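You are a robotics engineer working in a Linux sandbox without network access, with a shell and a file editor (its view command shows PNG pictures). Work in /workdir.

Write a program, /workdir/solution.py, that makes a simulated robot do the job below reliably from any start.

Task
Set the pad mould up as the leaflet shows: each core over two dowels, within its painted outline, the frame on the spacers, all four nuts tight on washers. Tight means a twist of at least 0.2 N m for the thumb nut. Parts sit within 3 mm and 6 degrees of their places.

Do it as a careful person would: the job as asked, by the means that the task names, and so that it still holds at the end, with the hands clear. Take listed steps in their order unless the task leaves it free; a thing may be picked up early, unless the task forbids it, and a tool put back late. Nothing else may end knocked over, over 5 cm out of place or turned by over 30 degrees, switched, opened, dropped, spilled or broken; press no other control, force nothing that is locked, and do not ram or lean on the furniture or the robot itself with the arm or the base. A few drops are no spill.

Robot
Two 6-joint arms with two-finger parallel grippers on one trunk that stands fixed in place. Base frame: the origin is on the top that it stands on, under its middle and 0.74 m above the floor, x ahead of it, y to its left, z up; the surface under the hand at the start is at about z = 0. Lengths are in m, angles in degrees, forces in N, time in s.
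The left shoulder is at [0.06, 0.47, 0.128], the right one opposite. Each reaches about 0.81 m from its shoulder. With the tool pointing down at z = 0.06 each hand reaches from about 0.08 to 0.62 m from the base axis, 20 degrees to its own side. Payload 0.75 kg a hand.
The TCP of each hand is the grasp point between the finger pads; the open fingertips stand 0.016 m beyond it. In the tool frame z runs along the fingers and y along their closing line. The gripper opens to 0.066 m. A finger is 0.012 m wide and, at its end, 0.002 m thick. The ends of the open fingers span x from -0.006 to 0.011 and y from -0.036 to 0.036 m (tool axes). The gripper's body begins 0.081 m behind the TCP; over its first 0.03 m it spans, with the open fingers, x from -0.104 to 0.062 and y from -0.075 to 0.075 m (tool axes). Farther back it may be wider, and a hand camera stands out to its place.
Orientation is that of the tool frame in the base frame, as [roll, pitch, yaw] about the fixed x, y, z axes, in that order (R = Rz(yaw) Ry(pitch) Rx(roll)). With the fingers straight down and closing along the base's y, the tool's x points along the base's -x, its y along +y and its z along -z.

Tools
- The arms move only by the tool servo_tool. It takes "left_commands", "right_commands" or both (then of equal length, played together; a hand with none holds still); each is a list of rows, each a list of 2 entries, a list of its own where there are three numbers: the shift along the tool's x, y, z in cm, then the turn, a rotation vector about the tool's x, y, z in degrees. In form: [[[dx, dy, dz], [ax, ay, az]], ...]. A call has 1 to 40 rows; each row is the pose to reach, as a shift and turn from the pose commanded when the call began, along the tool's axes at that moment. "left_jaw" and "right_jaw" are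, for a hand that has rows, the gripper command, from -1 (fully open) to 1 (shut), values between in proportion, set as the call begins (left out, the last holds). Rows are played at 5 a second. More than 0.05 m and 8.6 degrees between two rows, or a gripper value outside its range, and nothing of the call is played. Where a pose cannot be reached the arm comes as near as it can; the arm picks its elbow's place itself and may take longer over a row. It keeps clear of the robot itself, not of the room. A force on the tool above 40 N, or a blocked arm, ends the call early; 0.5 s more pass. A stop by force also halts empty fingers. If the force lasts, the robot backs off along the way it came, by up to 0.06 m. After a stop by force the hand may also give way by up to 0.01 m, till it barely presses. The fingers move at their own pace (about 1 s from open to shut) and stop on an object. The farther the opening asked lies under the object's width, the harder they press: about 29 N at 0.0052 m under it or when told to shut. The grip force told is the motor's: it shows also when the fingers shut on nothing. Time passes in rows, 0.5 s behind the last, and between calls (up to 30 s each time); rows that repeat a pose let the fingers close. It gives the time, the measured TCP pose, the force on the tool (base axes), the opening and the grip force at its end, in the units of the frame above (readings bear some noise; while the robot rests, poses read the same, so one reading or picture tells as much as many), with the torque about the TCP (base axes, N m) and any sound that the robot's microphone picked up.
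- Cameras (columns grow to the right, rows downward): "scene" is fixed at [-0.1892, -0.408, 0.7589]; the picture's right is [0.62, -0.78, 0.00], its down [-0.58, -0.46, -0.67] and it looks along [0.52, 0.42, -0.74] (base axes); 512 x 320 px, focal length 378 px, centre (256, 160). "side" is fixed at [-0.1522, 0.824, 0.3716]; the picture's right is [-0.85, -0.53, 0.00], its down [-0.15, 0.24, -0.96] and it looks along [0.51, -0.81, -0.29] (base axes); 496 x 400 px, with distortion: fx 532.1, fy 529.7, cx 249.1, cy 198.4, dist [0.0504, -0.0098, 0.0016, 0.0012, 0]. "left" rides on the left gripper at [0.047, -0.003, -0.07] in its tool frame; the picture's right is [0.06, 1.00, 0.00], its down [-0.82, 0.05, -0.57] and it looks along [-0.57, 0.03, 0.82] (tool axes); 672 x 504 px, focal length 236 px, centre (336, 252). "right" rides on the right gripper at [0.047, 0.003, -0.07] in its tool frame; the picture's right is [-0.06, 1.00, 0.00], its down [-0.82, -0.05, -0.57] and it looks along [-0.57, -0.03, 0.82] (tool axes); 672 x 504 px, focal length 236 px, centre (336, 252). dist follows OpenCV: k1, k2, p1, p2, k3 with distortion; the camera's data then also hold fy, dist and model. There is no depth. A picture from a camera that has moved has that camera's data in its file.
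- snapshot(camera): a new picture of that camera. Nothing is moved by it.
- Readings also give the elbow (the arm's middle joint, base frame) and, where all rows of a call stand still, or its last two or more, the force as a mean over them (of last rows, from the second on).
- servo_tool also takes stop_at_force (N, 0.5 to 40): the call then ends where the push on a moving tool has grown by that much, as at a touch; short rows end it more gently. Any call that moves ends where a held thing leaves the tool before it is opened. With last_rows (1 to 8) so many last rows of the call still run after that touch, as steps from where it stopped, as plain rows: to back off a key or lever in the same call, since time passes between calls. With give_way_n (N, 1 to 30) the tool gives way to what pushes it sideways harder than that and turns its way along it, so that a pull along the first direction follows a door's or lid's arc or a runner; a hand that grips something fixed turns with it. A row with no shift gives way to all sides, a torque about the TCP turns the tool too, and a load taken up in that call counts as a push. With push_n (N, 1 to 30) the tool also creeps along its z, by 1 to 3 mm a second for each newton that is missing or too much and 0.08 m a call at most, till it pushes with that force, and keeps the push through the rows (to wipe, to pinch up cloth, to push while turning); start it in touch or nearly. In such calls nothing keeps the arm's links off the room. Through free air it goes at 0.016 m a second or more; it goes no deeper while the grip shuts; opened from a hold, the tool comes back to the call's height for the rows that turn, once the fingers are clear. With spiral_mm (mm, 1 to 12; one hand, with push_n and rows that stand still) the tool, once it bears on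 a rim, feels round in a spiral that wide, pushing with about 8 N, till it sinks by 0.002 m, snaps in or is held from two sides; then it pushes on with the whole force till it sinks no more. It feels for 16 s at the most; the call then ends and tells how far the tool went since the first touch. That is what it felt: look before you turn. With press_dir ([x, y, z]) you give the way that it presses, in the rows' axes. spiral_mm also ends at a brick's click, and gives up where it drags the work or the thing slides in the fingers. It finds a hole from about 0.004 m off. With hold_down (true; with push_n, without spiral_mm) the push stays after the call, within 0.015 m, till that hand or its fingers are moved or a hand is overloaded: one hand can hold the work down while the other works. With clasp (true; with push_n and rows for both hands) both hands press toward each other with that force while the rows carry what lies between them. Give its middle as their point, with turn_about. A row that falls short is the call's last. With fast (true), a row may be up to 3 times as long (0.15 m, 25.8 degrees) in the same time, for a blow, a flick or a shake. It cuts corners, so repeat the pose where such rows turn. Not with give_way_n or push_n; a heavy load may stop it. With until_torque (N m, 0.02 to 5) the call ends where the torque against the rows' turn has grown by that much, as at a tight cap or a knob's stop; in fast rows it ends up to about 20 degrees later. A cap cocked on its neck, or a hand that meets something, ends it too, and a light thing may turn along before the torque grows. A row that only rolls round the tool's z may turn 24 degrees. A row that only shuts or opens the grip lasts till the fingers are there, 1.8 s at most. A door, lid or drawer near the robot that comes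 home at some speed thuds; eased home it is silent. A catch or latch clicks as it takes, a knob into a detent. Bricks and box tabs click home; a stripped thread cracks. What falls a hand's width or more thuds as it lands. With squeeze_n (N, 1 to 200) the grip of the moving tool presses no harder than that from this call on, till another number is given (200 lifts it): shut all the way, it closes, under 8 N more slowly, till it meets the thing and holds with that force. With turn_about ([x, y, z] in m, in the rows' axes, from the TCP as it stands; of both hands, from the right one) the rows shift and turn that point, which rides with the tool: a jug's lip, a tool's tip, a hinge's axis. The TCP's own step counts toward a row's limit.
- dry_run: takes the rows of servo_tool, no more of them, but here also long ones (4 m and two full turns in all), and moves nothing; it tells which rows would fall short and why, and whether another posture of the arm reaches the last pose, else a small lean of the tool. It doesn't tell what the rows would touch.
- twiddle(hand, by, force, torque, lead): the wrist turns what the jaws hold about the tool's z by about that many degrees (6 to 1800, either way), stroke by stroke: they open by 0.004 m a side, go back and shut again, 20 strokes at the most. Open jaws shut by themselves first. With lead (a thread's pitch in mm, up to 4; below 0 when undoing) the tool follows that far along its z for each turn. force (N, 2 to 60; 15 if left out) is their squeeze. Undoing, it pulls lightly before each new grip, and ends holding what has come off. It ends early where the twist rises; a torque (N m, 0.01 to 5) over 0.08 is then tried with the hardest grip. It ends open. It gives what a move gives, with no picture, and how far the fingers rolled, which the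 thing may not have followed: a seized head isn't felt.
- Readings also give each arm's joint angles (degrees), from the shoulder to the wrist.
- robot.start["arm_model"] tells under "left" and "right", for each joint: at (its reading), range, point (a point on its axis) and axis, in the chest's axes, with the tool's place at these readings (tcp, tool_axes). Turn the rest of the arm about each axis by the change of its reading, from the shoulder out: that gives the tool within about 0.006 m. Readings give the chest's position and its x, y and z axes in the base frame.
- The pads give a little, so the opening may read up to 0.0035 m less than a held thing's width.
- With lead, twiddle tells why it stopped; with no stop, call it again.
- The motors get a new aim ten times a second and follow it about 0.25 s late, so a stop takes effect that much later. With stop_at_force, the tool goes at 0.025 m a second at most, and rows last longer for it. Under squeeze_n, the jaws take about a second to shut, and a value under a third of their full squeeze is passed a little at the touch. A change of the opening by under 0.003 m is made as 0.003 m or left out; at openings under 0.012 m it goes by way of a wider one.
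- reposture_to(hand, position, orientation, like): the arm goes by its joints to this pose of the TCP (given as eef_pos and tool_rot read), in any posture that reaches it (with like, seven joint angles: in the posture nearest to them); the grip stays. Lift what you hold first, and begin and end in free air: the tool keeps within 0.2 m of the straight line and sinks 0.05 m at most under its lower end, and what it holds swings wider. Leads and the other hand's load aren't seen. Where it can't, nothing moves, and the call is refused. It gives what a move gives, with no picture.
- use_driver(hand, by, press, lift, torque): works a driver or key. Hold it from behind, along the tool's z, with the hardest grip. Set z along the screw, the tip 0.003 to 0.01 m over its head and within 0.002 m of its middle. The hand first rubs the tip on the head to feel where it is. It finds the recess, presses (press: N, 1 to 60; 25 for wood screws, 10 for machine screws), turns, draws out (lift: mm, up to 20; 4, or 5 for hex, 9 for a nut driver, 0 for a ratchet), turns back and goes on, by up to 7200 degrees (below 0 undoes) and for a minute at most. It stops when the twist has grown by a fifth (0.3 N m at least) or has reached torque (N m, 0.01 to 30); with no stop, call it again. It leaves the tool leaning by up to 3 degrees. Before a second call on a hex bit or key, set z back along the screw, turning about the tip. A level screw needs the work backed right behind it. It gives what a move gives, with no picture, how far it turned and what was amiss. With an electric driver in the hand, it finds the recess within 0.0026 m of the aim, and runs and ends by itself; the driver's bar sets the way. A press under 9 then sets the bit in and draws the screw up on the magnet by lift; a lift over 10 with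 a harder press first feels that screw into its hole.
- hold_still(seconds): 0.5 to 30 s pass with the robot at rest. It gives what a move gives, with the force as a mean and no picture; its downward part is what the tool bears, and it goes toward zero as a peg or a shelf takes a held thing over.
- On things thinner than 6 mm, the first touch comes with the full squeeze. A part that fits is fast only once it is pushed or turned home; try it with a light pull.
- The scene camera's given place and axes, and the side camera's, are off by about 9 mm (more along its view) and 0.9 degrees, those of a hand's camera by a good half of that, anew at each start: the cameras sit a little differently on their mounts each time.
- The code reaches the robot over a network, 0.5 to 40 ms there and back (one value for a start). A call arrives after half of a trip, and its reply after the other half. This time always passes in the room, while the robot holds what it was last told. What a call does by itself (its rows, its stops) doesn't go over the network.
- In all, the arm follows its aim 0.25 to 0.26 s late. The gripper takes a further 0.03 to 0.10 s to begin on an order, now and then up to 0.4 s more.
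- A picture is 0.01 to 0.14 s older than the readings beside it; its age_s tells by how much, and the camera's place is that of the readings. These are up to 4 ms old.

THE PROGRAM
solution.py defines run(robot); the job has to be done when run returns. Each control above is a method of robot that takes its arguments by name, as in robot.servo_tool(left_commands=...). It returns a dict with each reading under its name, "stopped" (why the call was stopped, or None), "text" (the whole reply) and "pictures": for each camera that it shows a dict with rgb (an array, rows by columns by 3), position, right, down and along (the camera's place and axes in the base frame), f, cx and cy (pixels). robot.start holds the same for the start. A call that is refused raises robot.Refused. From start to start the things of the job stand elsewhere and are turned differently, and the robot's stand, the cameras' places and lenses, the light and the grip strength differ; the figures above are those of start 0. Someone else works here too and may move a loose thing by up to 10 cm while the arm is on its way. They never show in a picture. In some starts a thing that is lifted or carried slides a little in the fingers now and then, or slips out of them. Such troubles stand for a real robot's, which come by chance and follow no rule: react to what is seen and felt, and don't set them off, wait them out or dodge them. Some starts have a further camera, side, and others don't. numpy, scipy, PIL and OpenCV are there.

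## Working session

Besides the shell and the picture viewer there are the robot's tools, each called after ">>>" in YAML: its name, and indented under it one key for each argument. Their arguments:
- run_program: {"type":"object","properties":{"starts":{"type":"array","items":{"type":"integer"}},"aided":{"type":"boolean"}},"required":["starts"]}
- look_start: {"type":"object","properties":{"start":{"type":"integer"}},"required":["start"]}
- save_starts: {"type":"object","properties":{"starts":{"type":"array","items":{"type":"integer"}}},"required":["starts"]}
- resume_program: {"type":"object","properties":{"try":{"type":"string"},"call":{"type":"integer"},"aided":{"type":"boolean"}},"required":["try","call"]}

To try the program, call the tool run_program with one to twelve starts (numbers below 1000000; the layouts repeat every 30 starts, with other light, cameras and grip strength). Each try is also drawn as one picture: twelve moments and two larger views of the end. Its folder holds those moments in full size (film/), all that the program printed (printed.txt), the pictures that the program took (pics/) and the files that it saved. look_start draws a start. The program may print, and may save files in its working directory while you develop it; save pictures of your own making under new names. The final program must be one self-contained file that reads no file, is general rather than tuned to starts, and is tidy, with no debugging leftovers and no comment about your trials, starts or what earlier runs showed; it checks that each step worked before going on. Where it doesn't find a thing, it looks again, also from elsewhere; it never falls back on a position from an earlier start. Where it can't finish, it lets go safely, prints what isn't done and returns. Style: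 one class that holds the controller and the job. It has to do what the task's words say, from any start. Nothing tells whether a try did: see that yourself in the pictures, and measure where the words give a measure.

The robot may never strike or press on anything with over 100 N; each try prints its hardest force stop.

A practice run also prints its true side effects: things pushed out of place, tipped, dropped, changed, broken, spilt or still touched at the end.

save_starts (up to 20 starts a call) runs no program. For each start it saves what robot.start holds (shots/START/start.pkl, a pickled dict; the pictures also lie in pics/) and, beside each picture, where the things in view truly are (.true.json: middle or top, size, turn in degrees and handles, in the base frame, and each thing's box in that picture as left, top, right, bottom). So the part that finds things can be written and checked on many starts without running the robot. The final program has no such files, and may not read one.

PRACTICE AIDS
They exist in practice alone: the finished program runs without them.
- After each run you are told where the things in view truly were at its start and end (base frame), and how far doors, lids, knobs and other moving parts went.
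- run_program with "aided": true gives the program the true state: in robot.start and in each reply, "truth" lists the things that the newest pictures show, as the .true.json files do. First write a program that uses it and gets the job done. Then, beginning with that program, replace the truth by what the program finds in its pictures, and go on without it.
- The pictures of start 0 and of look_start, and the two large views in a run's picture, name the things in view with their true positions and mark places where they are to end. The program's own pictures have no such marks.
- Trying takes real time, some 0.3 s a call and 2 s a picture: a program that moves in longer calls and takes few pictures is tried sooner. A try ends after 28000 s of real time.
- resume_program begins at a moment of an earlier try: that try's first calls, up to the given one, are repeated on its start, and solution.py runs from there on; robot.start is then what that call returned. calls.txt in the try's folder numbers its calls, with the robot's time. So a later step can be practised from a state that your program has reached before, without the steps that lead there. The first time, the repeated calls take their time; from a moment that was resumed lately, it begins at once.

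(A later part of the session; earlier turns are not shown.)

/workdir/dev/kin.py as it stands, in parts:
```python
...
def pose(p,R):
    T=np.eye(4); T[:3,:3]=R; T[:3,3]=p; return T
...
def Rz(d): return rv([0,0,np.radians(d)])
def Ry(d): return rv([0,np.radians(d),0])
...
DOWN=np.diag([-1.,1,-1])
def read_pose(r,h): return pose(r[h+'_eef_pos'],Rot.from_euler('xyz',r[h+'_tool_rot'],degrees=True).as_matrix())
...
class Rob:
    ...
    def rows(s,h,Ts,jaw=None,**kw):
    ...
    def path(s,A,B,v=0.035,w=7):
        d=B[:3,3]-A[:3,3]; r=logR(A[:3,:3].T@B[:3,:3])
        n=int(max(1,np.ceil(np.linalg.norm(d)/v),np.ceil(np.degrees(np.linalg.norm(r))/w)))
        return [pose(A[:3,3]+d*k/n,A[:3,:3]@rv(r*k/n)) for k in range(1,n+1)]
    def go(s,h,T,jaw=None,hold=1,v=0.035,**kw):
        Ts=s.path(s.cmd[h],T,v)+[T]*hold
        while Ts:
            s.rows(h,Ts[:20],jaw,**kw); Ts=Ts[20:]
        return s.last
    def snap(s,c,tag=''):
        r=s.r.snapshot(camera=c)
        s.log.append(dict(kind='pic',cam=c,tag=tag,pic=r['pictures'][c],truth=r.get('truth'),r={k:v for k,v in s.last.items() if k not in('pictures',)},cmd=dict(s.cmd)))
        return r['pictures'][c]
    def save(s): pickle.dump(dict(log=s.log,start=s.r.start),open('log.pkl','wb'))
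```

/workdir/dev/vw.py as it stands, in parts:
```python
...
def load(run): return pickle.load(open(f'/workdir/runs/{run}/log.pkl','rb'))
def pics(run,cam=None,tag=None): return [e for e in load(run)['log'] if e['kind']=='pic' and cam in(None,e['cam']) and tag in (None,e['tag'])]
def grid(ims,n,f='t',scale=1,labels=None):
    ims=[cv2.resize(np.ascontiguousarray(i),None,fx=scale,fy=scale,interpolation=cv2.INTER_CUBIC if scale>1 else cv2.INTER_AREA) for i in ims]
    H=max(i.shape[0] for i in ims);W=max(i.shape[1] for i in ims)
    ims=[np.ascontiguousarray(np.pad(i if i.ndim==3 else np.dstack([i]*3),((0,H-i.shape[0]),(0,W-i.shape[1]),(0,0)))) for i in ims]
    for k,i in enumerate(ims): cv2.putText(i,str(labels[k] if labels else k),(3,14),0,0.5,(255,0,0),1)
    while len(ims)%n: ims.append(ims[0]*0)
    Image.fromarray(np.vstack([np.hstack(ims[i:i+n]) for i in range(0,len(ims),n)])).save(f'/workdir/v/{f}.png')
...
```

View /workdir/v/t.png

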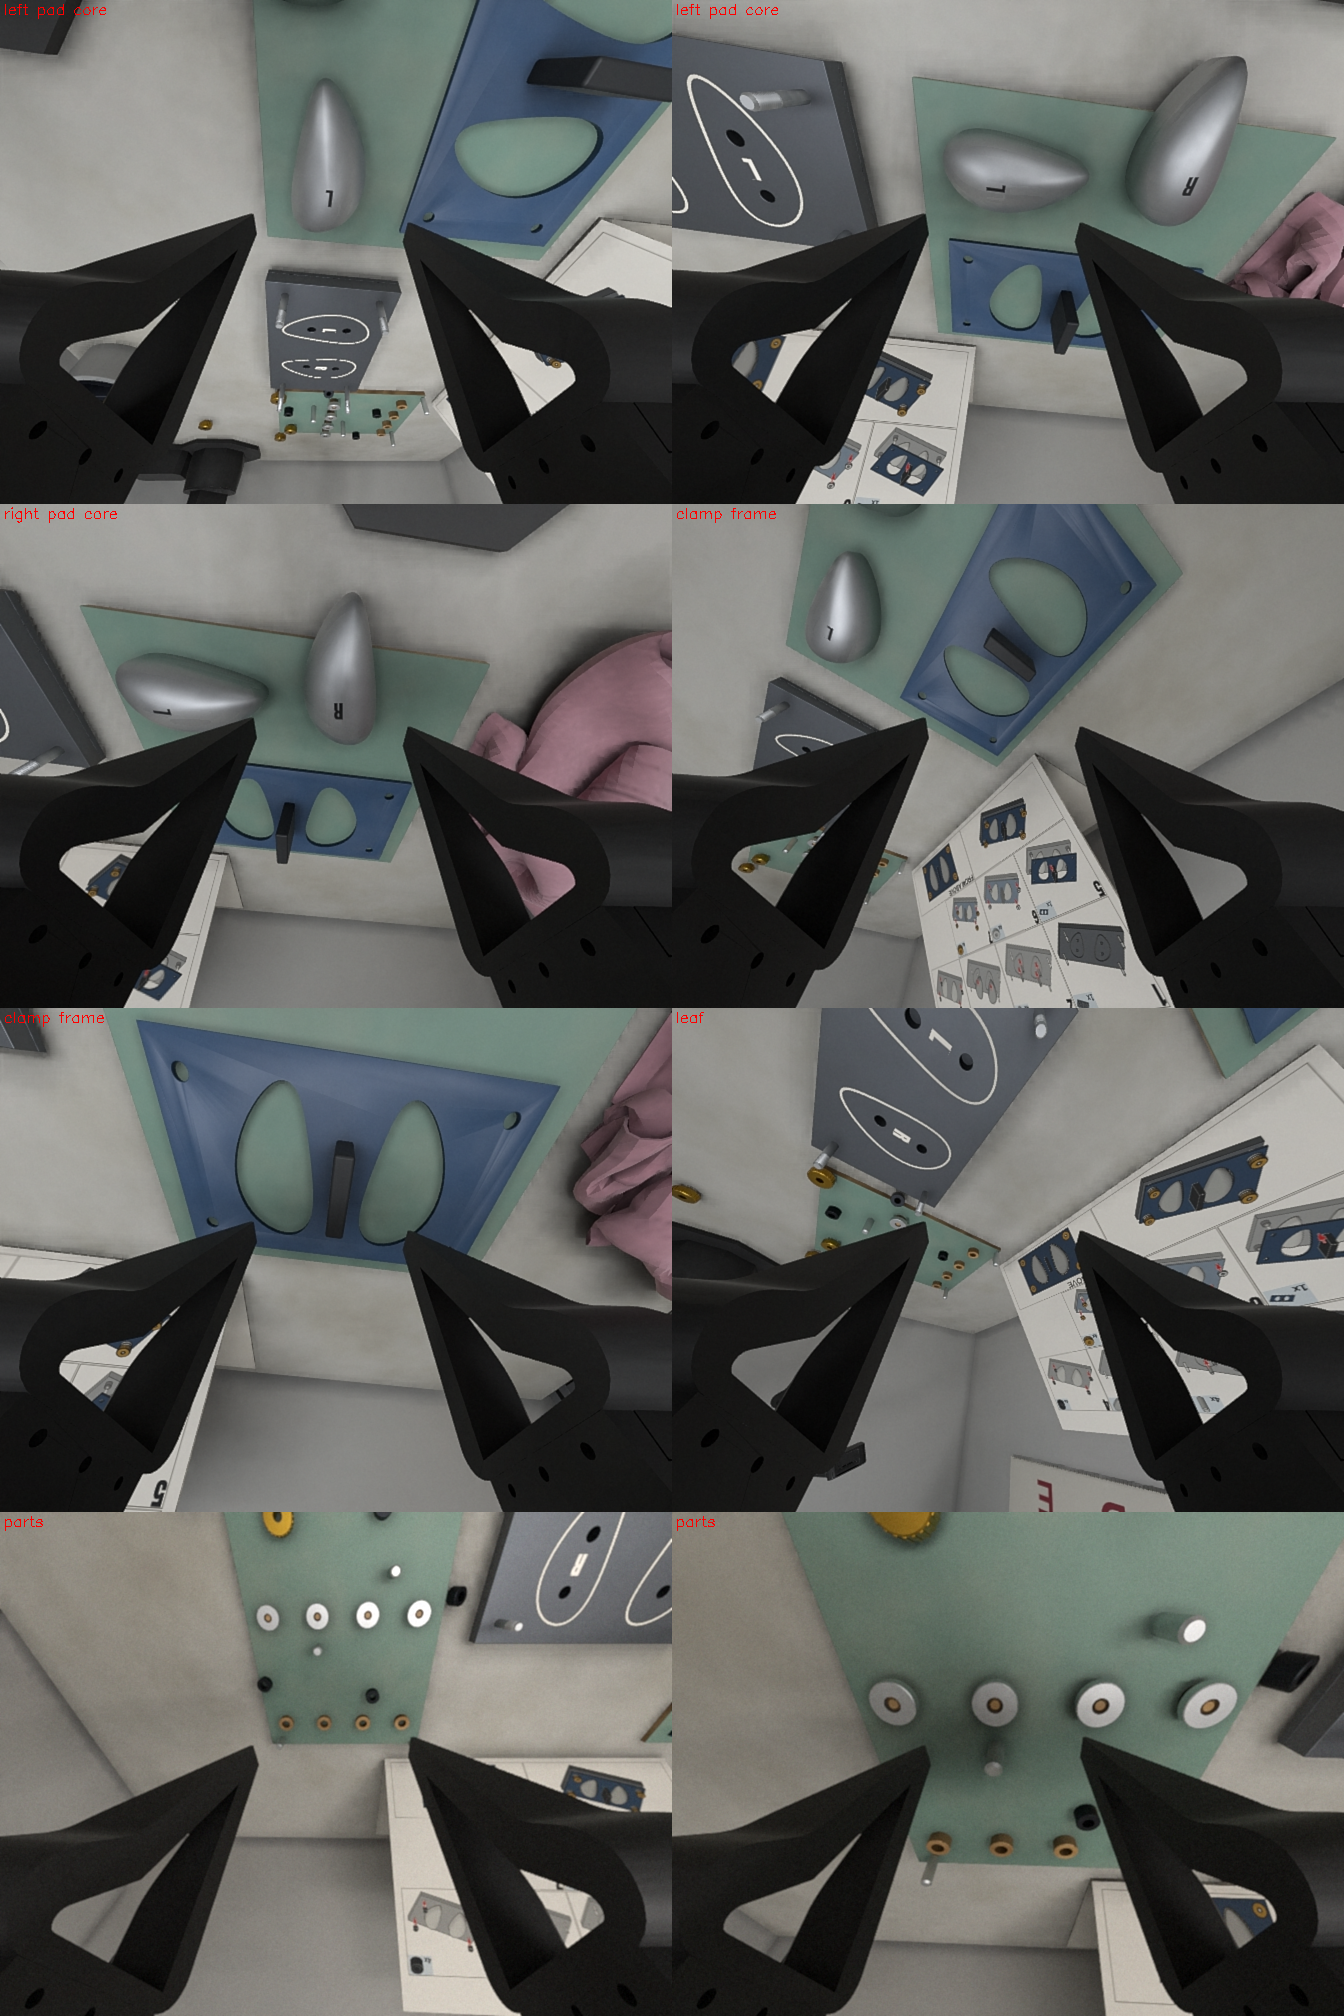

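```bash
cd /workdir/dev; cat > tr.py <<'E'
import pickle, numpy as np, json
def truth(s):
    d=pickle.load(open(f'/workdir/shots/{s}/start.pkl','rb')); th={}
    for c in d['pictures']:
        for t in json.load(open(f'/workdir/shots/{s}/pics/000_{c}.true.json'))['things']: th[(t['name'],tuple(t['centre']))]=t
    return d,list(th.values())
E
python3 -c "
from tr import *; from kin import *
for s in range(30):
    d,th=truth(s); b=[t for t in th if t['name']=='mould base'][0]
    S=np.array([(x,y,0) for x in(-.102,.102) for y in(-.052,.052)])@Rz(b['yaw']).T+b['centre']
    L=np.linalg.norm(S[:,:2]-[.06,.47],axis=1);R=np.linalg.norm(S[:,:2]-[.06,-.47],axis=1); i=np.argsort(-L)[:2]
    print(s,'L',(L[i]*1000).round(),'R',(R[i]*1000).round(),'maxx %.3f minx %.3f'%(S[:,0].max(),S[:,0].min()),end=' | ' if s%2==0 else '\n')
print(d['arm_model']['left']['point'],d['arm_model']['right']['point'][:2])
"
cd ..; cat > solution.py <<'E'
import sys; sys.path.insert(0,'/workdir/dev')
from kin import *
def run(robot):
    R=Rob(robot)
    def sh(T,x=0,y=0,z=0): return pose(T[:3,3]+[x,y,z],T[:3,:3])
    R.go('right',pose([0.3,-0.2,0.25],Rz(90)@DOWN))
    R.go('right',pose([0.3,-0.13,0.2],Rz(90)@Ry(-50)@DOWN),hold=3)
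    for y,j in ((0,-1),(-90,-1),(-90,1),(0,1),(-135,0)):
        R.go('left',pose([0.3,0.1,0.2],Rz(y)@DOWN),jaw=j,hold=5); R.snap('right','hand')
    R.go('left',pose([0.3,0.3,0.25],Rz(-90)@DOWN),jaw=-1)
    R.go('right',pose([0.3,-0.2,0.25],Rz(90)@DOWN))
    h='right'
    for p,y,t in (([0.25,-0.15,0.2],90,0),([0.26,-0.1,0.06],90,0),([0.16,-0.18,0.05],90,0),([0.19,-0.26,0.05],90,-20),([0.23,-0.3,0.05],0,-30),([0.29,-0.2,0.06],0,-30),([0.42,-0.2,0.06],0,-20)):
        R.go(h,pose(p,Rz(y)@Ry(t)@DOWN),hold=2); R.snap(h,'parts')
    h='left'
    R.go(h,pose([0.3,0.3,0.12],Rz(-90)@DOWN))
    T=R.cmd[h]
    for i in range(10): R.rows(h,[sh(T,z=-0.002*i)])
    T=R.cmd[h]
    for st in (0.00002,0.0002,0.001):
        for i in range(12): R.rows(h,[sh(R.cmd[h],z=-st)]); R.log[-1]['tag']='st%g'%st
    R.save()
E
```

```text
0 L [605. 548.] R [594. 691.] maxx 0.459 minx 0.235 | 1 L [570. 508.] R [569. 529.] maxx 0.407 minx 0.279
2 L [533. 499.] R [530. 484.] maxx 0.308 minx 0.194 | 3 L [545. 517.] R [531. 633.] maxx 0.389 minx 0.165
4 L [553. 529.] R [579. 505.] maxx 0.375 minx 0.219 | 5 L [596. 521.] R [491. 590.] maxx 0.355 minx 0.133
6 L [604. 556.] R [594. 526.] maxx 0.431 minx 0.307 | 7 L [533. 507.] R [519. 470.] maxx 0.296 minx 0.172
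8 L [553. 498.] R [685. 529.] maxx 0.459 minx 0.231 | 9 L [564. 542.] R [563. 667.] maxx 0.437 minx 0.213
10 L [529. 456.] R [676. 547.] maxx 0.432 minx 0.210 | 11 L [543. 493.] R [547. 508.] maxx 0.347 minx 0.233
12 L [486. 460.] R [630. 503.] maxx 0.357 minx 0.131 | 13 L [581. 521.] R [442. 440.] maxx 0.325 minx 0.161
14 L [510. 466.] R [664. 523.] maxx 0.406 minx 0.180 | 15 L [557. 512.] R [533. 489.] maxx 0.339 minx 0.231
16 L [577. 518.] R [638. 493.] maxx 0.444 minx 0.220 | 17 L [522. 471.] R [583. 485.] maxx 0.349 minx 0.133
18 L [510. 489.] R [695. 526.] maxx 0.429 minx 0.201 | 19 L [579. 516.] R [601. 474.] maxx 0.416 minx 0.198
20 L [587. 579.] R [642. 545.] maxx 0.455 minx 0.257 | 21 L [590. 518.] R [641. 501.] maxx 0.457 minx 0.235
22 L [501. 428.] R [538. 641.] maxx 0.308 minx 0.084 | 23 L [511. 430.] R [474. 519.] maxx 0.334 minx 0.126
24 L [502. 457.] R [655. 523.] maxx 0.393 minx 0.167 | 25 L [536. 456.] R [590. 681.] maxx 0.371 minx 0.165
26 L [480. 451.] R [663. 524.] maxx 0.379 minx 0.151 | 27 L [578. 512.] R [670. 757.] maxx 0.471 minx 0.265
28 L [588. 517.] R [536. 510.] maxx 0.421 minx 0.267 | 29 L [557. 521.] R [564. 502.] maxx 0.366 minx 0.234
[[0.06, 0.47, -0.048], [0.06, 0.47, 0.0], [0.06, 0.47, 0.0], [0.1864, 0.2868, 0.2098], [0.2964, 0.1274, 0.2595], [0.3515, 0.0476, 0.2844], [0.35, 0.0498, 0.1797]] [[0.06, -0.47, -0.048], [0.06, -0.47, 0.0]]
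```

>>> run_program:
  starts: [0]
  aided: true

```text
start 0: the program ran to its end; ended at 76 s after 76 calls; force stops 0; side effects: none; picture: runs/007_start0/film.png
truly, at the start (base frame, m): mould base middle [0.347, 0.07, 0.029], turned -15.0 degrees; left pad core middle [0.27, 0.271, 0.026], turned -7.0 degrees; right pad core middle [0.263, 0.403, 0.026], turned -132.0 degrees; clamp frame middle [0.403, 0.362, 0.032], turned -88.0 degrees; dowel pin middle [0.489, -0.063, 0.014], turned 48.0 degrees; spacer sleeve middle [0.39, -0.062, 0.01], turned 51.0 degrees; thick washer middle [0.323, -0.099, 0.018], turned 90.0 degrees; dowel pin middle [0.467, -0.25, 0.022], turned 172.0 degrees; spacer sleeve middle [0.372, -0.17, 0.014], turned -11.0 degrees; thick washer middle [0.323, -0.153, 0.018], turned 90.0 degrees; dowel pin middle [0.328, -0.312, 0.005], turned 0.0 degrees; spacer sleeve middle [0.508, -0.209, 0.008], turned 104.0 degrees; thick washer middle [0.323, -0.207, 0.018], turned 90.0 degrees; dowel pin middle [0.497, -0.136, 0.014], turned 52.0 degrees; spacer sleeve middle [0.415, -0.243, 0.014], turned 110.0 degrees; thick washer middle [0.323, -0.261, 0.018], turned 90.0 degrees
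truly, at the end (base frame, m): mould base middle [0.347, 0.07, 0.029], turned -15.0 degrees; left pad core middle [0.27, 0.271, 0.026], turned -7.0 degrees; right pad core middle [0.263, 0.403, 0.026], turned -132.0 degrees; clamp frame middle [0.403, 0.362, 0.032], turned -88.0 degrees; dowel pin middle [0.489, -0.063, 0.014], turned 48.0 degrees; thick washer middle [0.323, -0.099, 0.018], turned 90.0 degrees; spacer sleeve middle [0.372, -0.17, 0.014], turned -11.0 degrees; thick washer middle [0.323, -0.153, 0.018], turned 90.0 degrees; dowel pin middle [0.328, -0.312, 0.005], turned 0.0 degrees; thick washer middle [0.323, -0.207, 0.018], turned 90.0 degrees; dowel pin middle [0.497, -0.136, 0.014], turned 52.0 degrees; spacer sleeve middle [0.415, -0.243, 0.014], turned 110.0 degrees; thick washer middle [0.323, -0.261, 0.018], turned 90.0 degrees; thumb nut middle [0.26, -0.092, 0.015], turned 111.0 degrees; thumb nut middle [0.154, -0.175, 0.007], turned -70.0 degrees; thumb nut middle [0.177, -0.318, 0.007], turned 138.0 degrees
STOPPED stopped in row 7 (right hand): the arm was blocked (upper arm on something outside); the commanded pose is now the measured one
```

```bash
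cd /workdir/dev; python3 -c "
from vis import *; from vw import *
np.set_printoptions(precision=2,suppress=True,linewidth=170)
L=load('007_start0')['log']
for t in ('st2e-05','st0.0002','st0.001'):
    E=[e for e in L if e.get('tag')==t]; d=np.array([(read_pose(e['r'],'left')[:3,3]-e['cmd'][:3,3])*1000 for e in E])
    print(t);print(d.T)
P=pics('007_start0')
g=lambda i:(255*(P[i]['pic']['rgb']/255.)**.7).astype('uint8')
grid([g(i)[:,100:572] for i in (0,1,3)]+[g(i)[:300,100:572] for i in (6,7,8,9,10,11)],3)
im=np.array(Image.open('../v/t.png')); Image.fromarray(np.vstack([im[:804],im[1008:1308]])).save('../v/t.png')
"
```

```text
st2e-05
[[ 2.4   2.3   2.2   2.2   2.1   2.    1.9   1.8   1.8   1.7   1.6   1.6 ]
 [-3.3  -3.2  -3.2  -3.2  -3.1  -3.1  -3.1  -3.   -3.   -2.9  -2.9  -2.9 ]
 [ 2.32  2.24  2.06  1.98  1.9   1.82  1.74  1.66  1.68  1.6   1.42  1.34]]
st0.0002
[[ 1.5   1.5   1.4   1.6   1.6   1.5   1.5   1.6   1.6   2.1   2.1   2.  ]
 [-2.8  -2.8  -2.8  -3.   -2.9  -2.9  -2.7  -2.8  -2.8  -3.3  -3.2  -3.2 ]
 [ 1.54  1.64  1.74  1.94  2.04  2.14  2.34  2.44  2.54  1.94  2.04  2.14]]
st0.001
[[ 2.3   2.6   2.5   2.9   2.9   2.8   2.2   2.1   2.    2.1   2.1   2.9 ]
 [-3.4  -3.8  -3.7  -3.9  -3.5  -3.5  -3.6  -3.5  -3.3  -3.2  -3.5  -3.9 ]
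 [ 2.94  3.04  3.84  3.94  3.34  4.04  2.74  3.34  3.44  3.14  2.84  2.84]]
```

View /workdir/v/t.png

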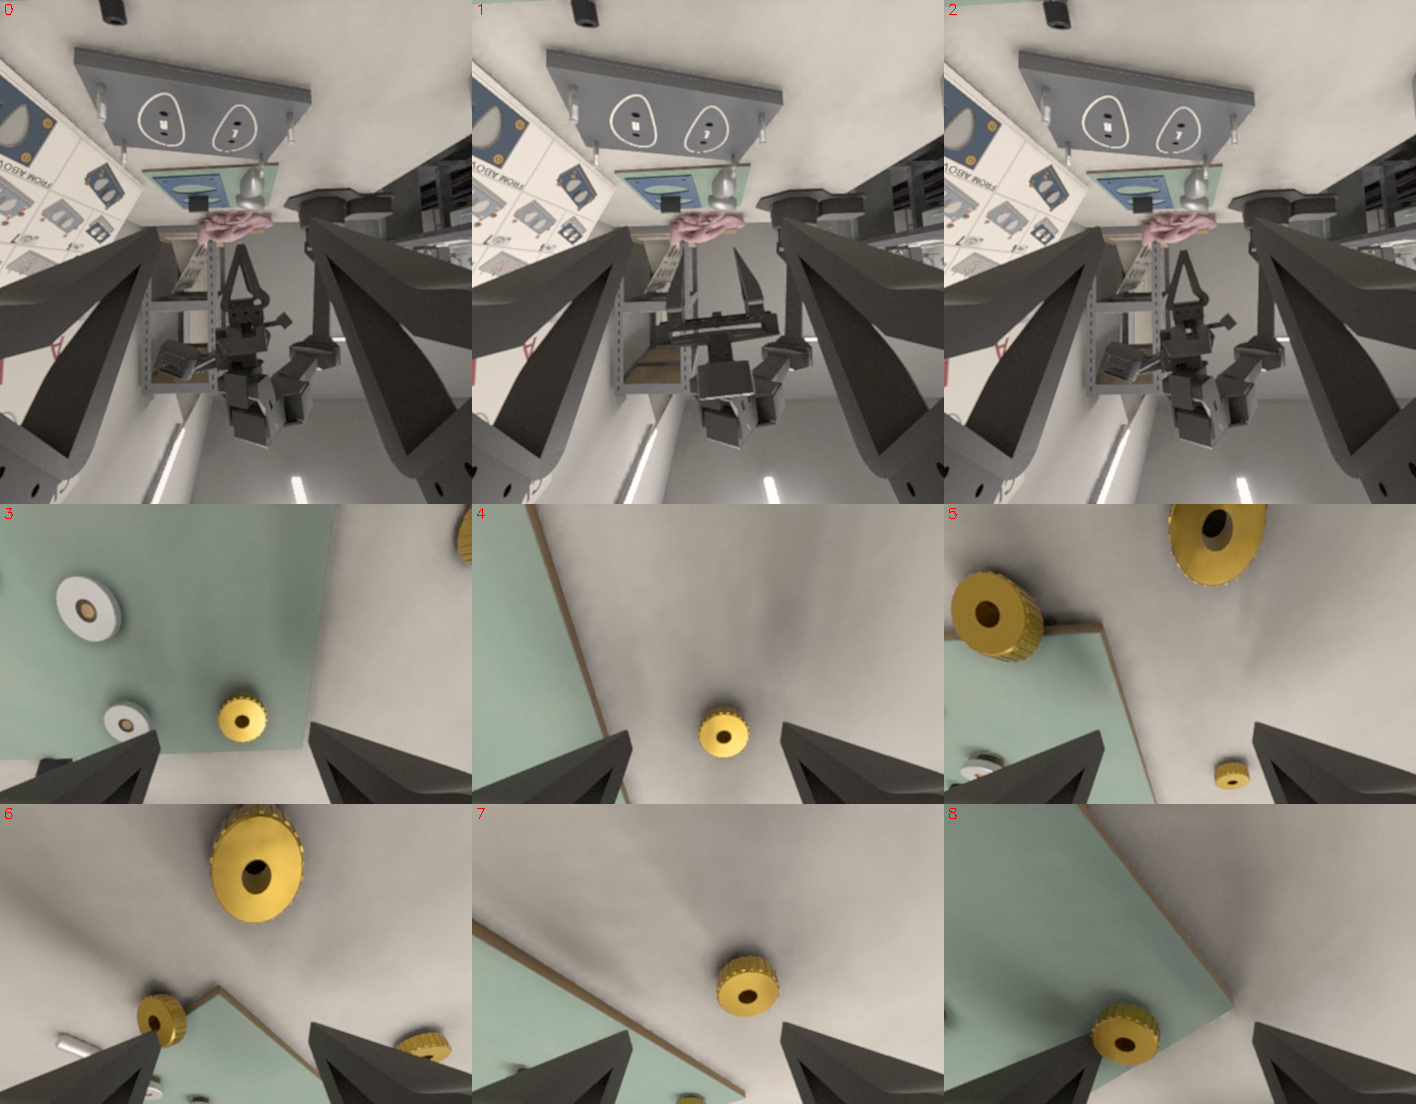

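```bash
cd /workdir; ls; ls dev runs; wc -l dev/*.py; cat dev/kin.py
```

```text
dev
lst.py
pics
runs
shots
solution.py
start0
v
dev:
__pycache__
b1.py
b2.py
b3.py
b4.py
base.pkl
base_1_-0.0005.pkl
base_1_0.0005.pkl
base_1_0.pkl
base_2.2_0.0003.pkl
base_2.2_0.0005.pkl
base_2.2_0.0006.pkl
base_2.2_0.0007.pkl
base_2.2_0.001.pkl
base_2.2_0.pkl
base_2.8_0.0005.pkl
f1.py
f2.py
f3.py
fing.pkl
k1.py
k2.py
k3.py
k4.py
k5.py
kin.pkl
kin.py
s1.py
tr.py
vis.py
vw.py

runs:
003_start0
004_start0
004_start4
005_start12
005_start15
005_start7
006_start15
007_start0
   10 dev/b1.py
   50 dev/b2.py
   28 dev/b3.py
   32 dev/b4.py
   27 dev/f1.py
   67 dev/f2.py
   71 dev/f3.py
   17 dev/k1.py
   26 dev/k2.py
   26 dev/k3.py
   30 dev/k4.py
   20 dev/k5.py
   66 dev/kin.py
   10 dev/s1.py
    6 dev/tr.py
   82 dev/vis.py
   23 dev/vw.py
  591 total
import numpy as np, pickle, time
from scipy.spatial.transform import Rotation as Rot
def rv(v): return Rot.from_rotvec(v).as_matrix()
def logR(R): return Rot.from_matrix(R).as_rotvec()
def pose(p,R):
    T=np.eye(4); T[:3,:3]=R; T[:3,3]=p; return T
def inv(T): return pose(-T[:3,:3].T@T[:3,3],T[:3,:3].T)
def Rz(d): return rv([0,0,np.radians(d)])
def Ry(d): return rv([0,np.radians(d),0])
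def Rx(d): return rv([np.radians(d),0,0])
DOWN=np.diag([-1.,1,-1])
def read_pose(r,h): return pose(r[h+'_eef_pos'],Rot.from_euler('xyz',r[h+'_tool_rot'],degrees=True).as_matrix())
IDX=[0,1,3,4,5,6]
class Arm:
    def __init__(s,start,h):
        m=start['arm_model'][h]; c=np.array(start['chest position'])
        s.at=np.radians(m['at'])[IDX]; s.rng=np.radians(m['range'])[IDX]
        s.pt=np.array(m['point'])[IDX]+c; s.ax=np.array(m['axis'])[IDX]; s.ax/=np.linalg.norm(s.ax,axis=1)[:,None]
        u,_,v=np.linalg.svd(np.array(m['tool_axes']).T)
        s.T0=pose(np.array(m['tcp'])+c,u@v)
    def fk(s,q,jac=False):
        T=np.eye(4); P=[];A=[]
        for i in range(6):
            P.append(T[:3,:3]@s.pt[i]+T[:3,3]); A.append(T[:3,:3]@s.ax[i])
            R=rv(s.ax[i]*(q[i]-s.at[i])); T=T@pose(s.pt[i]-R@s.pt[i],R)
        T=T@s.T0
        if not jac: return T
        P=np.array(P);A=np.array(A)
        return T,np.vstack([np.cross(A,T[:3,3]-P).T,A.T])
    def ik(s,T,q):
        q=np.array(q,float)
        for i in range(50):
            C,J=s.fk(q,True); e=np.r_[T[:3,3]-C[:3,3],logR(T[:3,:3]@C[:3,:3].T)]
            if np.abs(e).max()<1e-7: break
            d=np.linalg.solve(J.T@J+1e-6*np.eye(6),J.T@e); q+=d*min(1,0.3/np.abs(d).max())
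        return q
class Rob:
    def __init__(s,robot):
        s.r=robot; s.last=robot.start; s.cmd={h:read_pose(robot.start,h) for h in ('left','right')}
        s.arm={h:Arm(robot.start,h) for h in s.cmd}; s.log=[]
    def q(s,h): return np.radians(s.last[h+'_joint angles'])[IDX]
    def T(s,h): return read_pose(s.last,h)
    def rows(s,h,Ts,jaw=None,**kw):
        C=s.cmd[h]; rows=[]
        for T in Ts:
            D=inv(C)@T; rows.append([(D[:3,3]*100).tolist(),np.degrees(logR(D[:3,:3])).tolist()])
        a={h+'_commands':rows}
        if jaw is not None: a[h+'_jaw']=jaw
        s.last=s.r.servo_tool(**a,**kw); s.cmd[h]=Ts[-1]
        if s.last['stopped']: print('STOPPED',s.last['stopped'])
        s.log.append(dict(kind='move',h=h,cmd=Ts[-1],path=Ts,r={k:v for k,v in s.last.items() if k not in('pictures',)}))
        return s.last
    def path(s,A,B,v=0.035,w=7):
        d=B[:3,3]-A[:3,3]; r=logR(A[:3,:3].T@B[:3,:3])
        n=int(max(1,np.ceil(np.linalg.norm(d)/v),np.ceil(np.degrees(np.linalg.norm(r))/w)))
        return [pose(A[:3,3]+d*k/n,A[:3,:3]@rv(r*k/n)) for k in range(1,n+1)]
    def go(s,h,T,jaw=None,hold=1,v=0.035,**kw):
        Ts=s.path(s.cmd[h],T,v)+[T]*hold
        while Ts:
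            s.rows(h,Ts[:20],jaw,**kw); Ts=Ts[20:]
        return s.last
    def snap(s,c,tag=''):
        r=s.r.snapshot(camera=c)
        s.log.append(dict(kind='pic',cam=c,tag=tag,pic=r['pictures'][c],truth=r.get('truth'),r={k:v for k,v in s.last.items() if k not in('pictures',)},cmd=dict(s.cmd)))
        return r['pictures'][c]
    def save(s): pickle.dump(dict(log=s.log,start=s.r.start),open('log.pkl','wb'))
```

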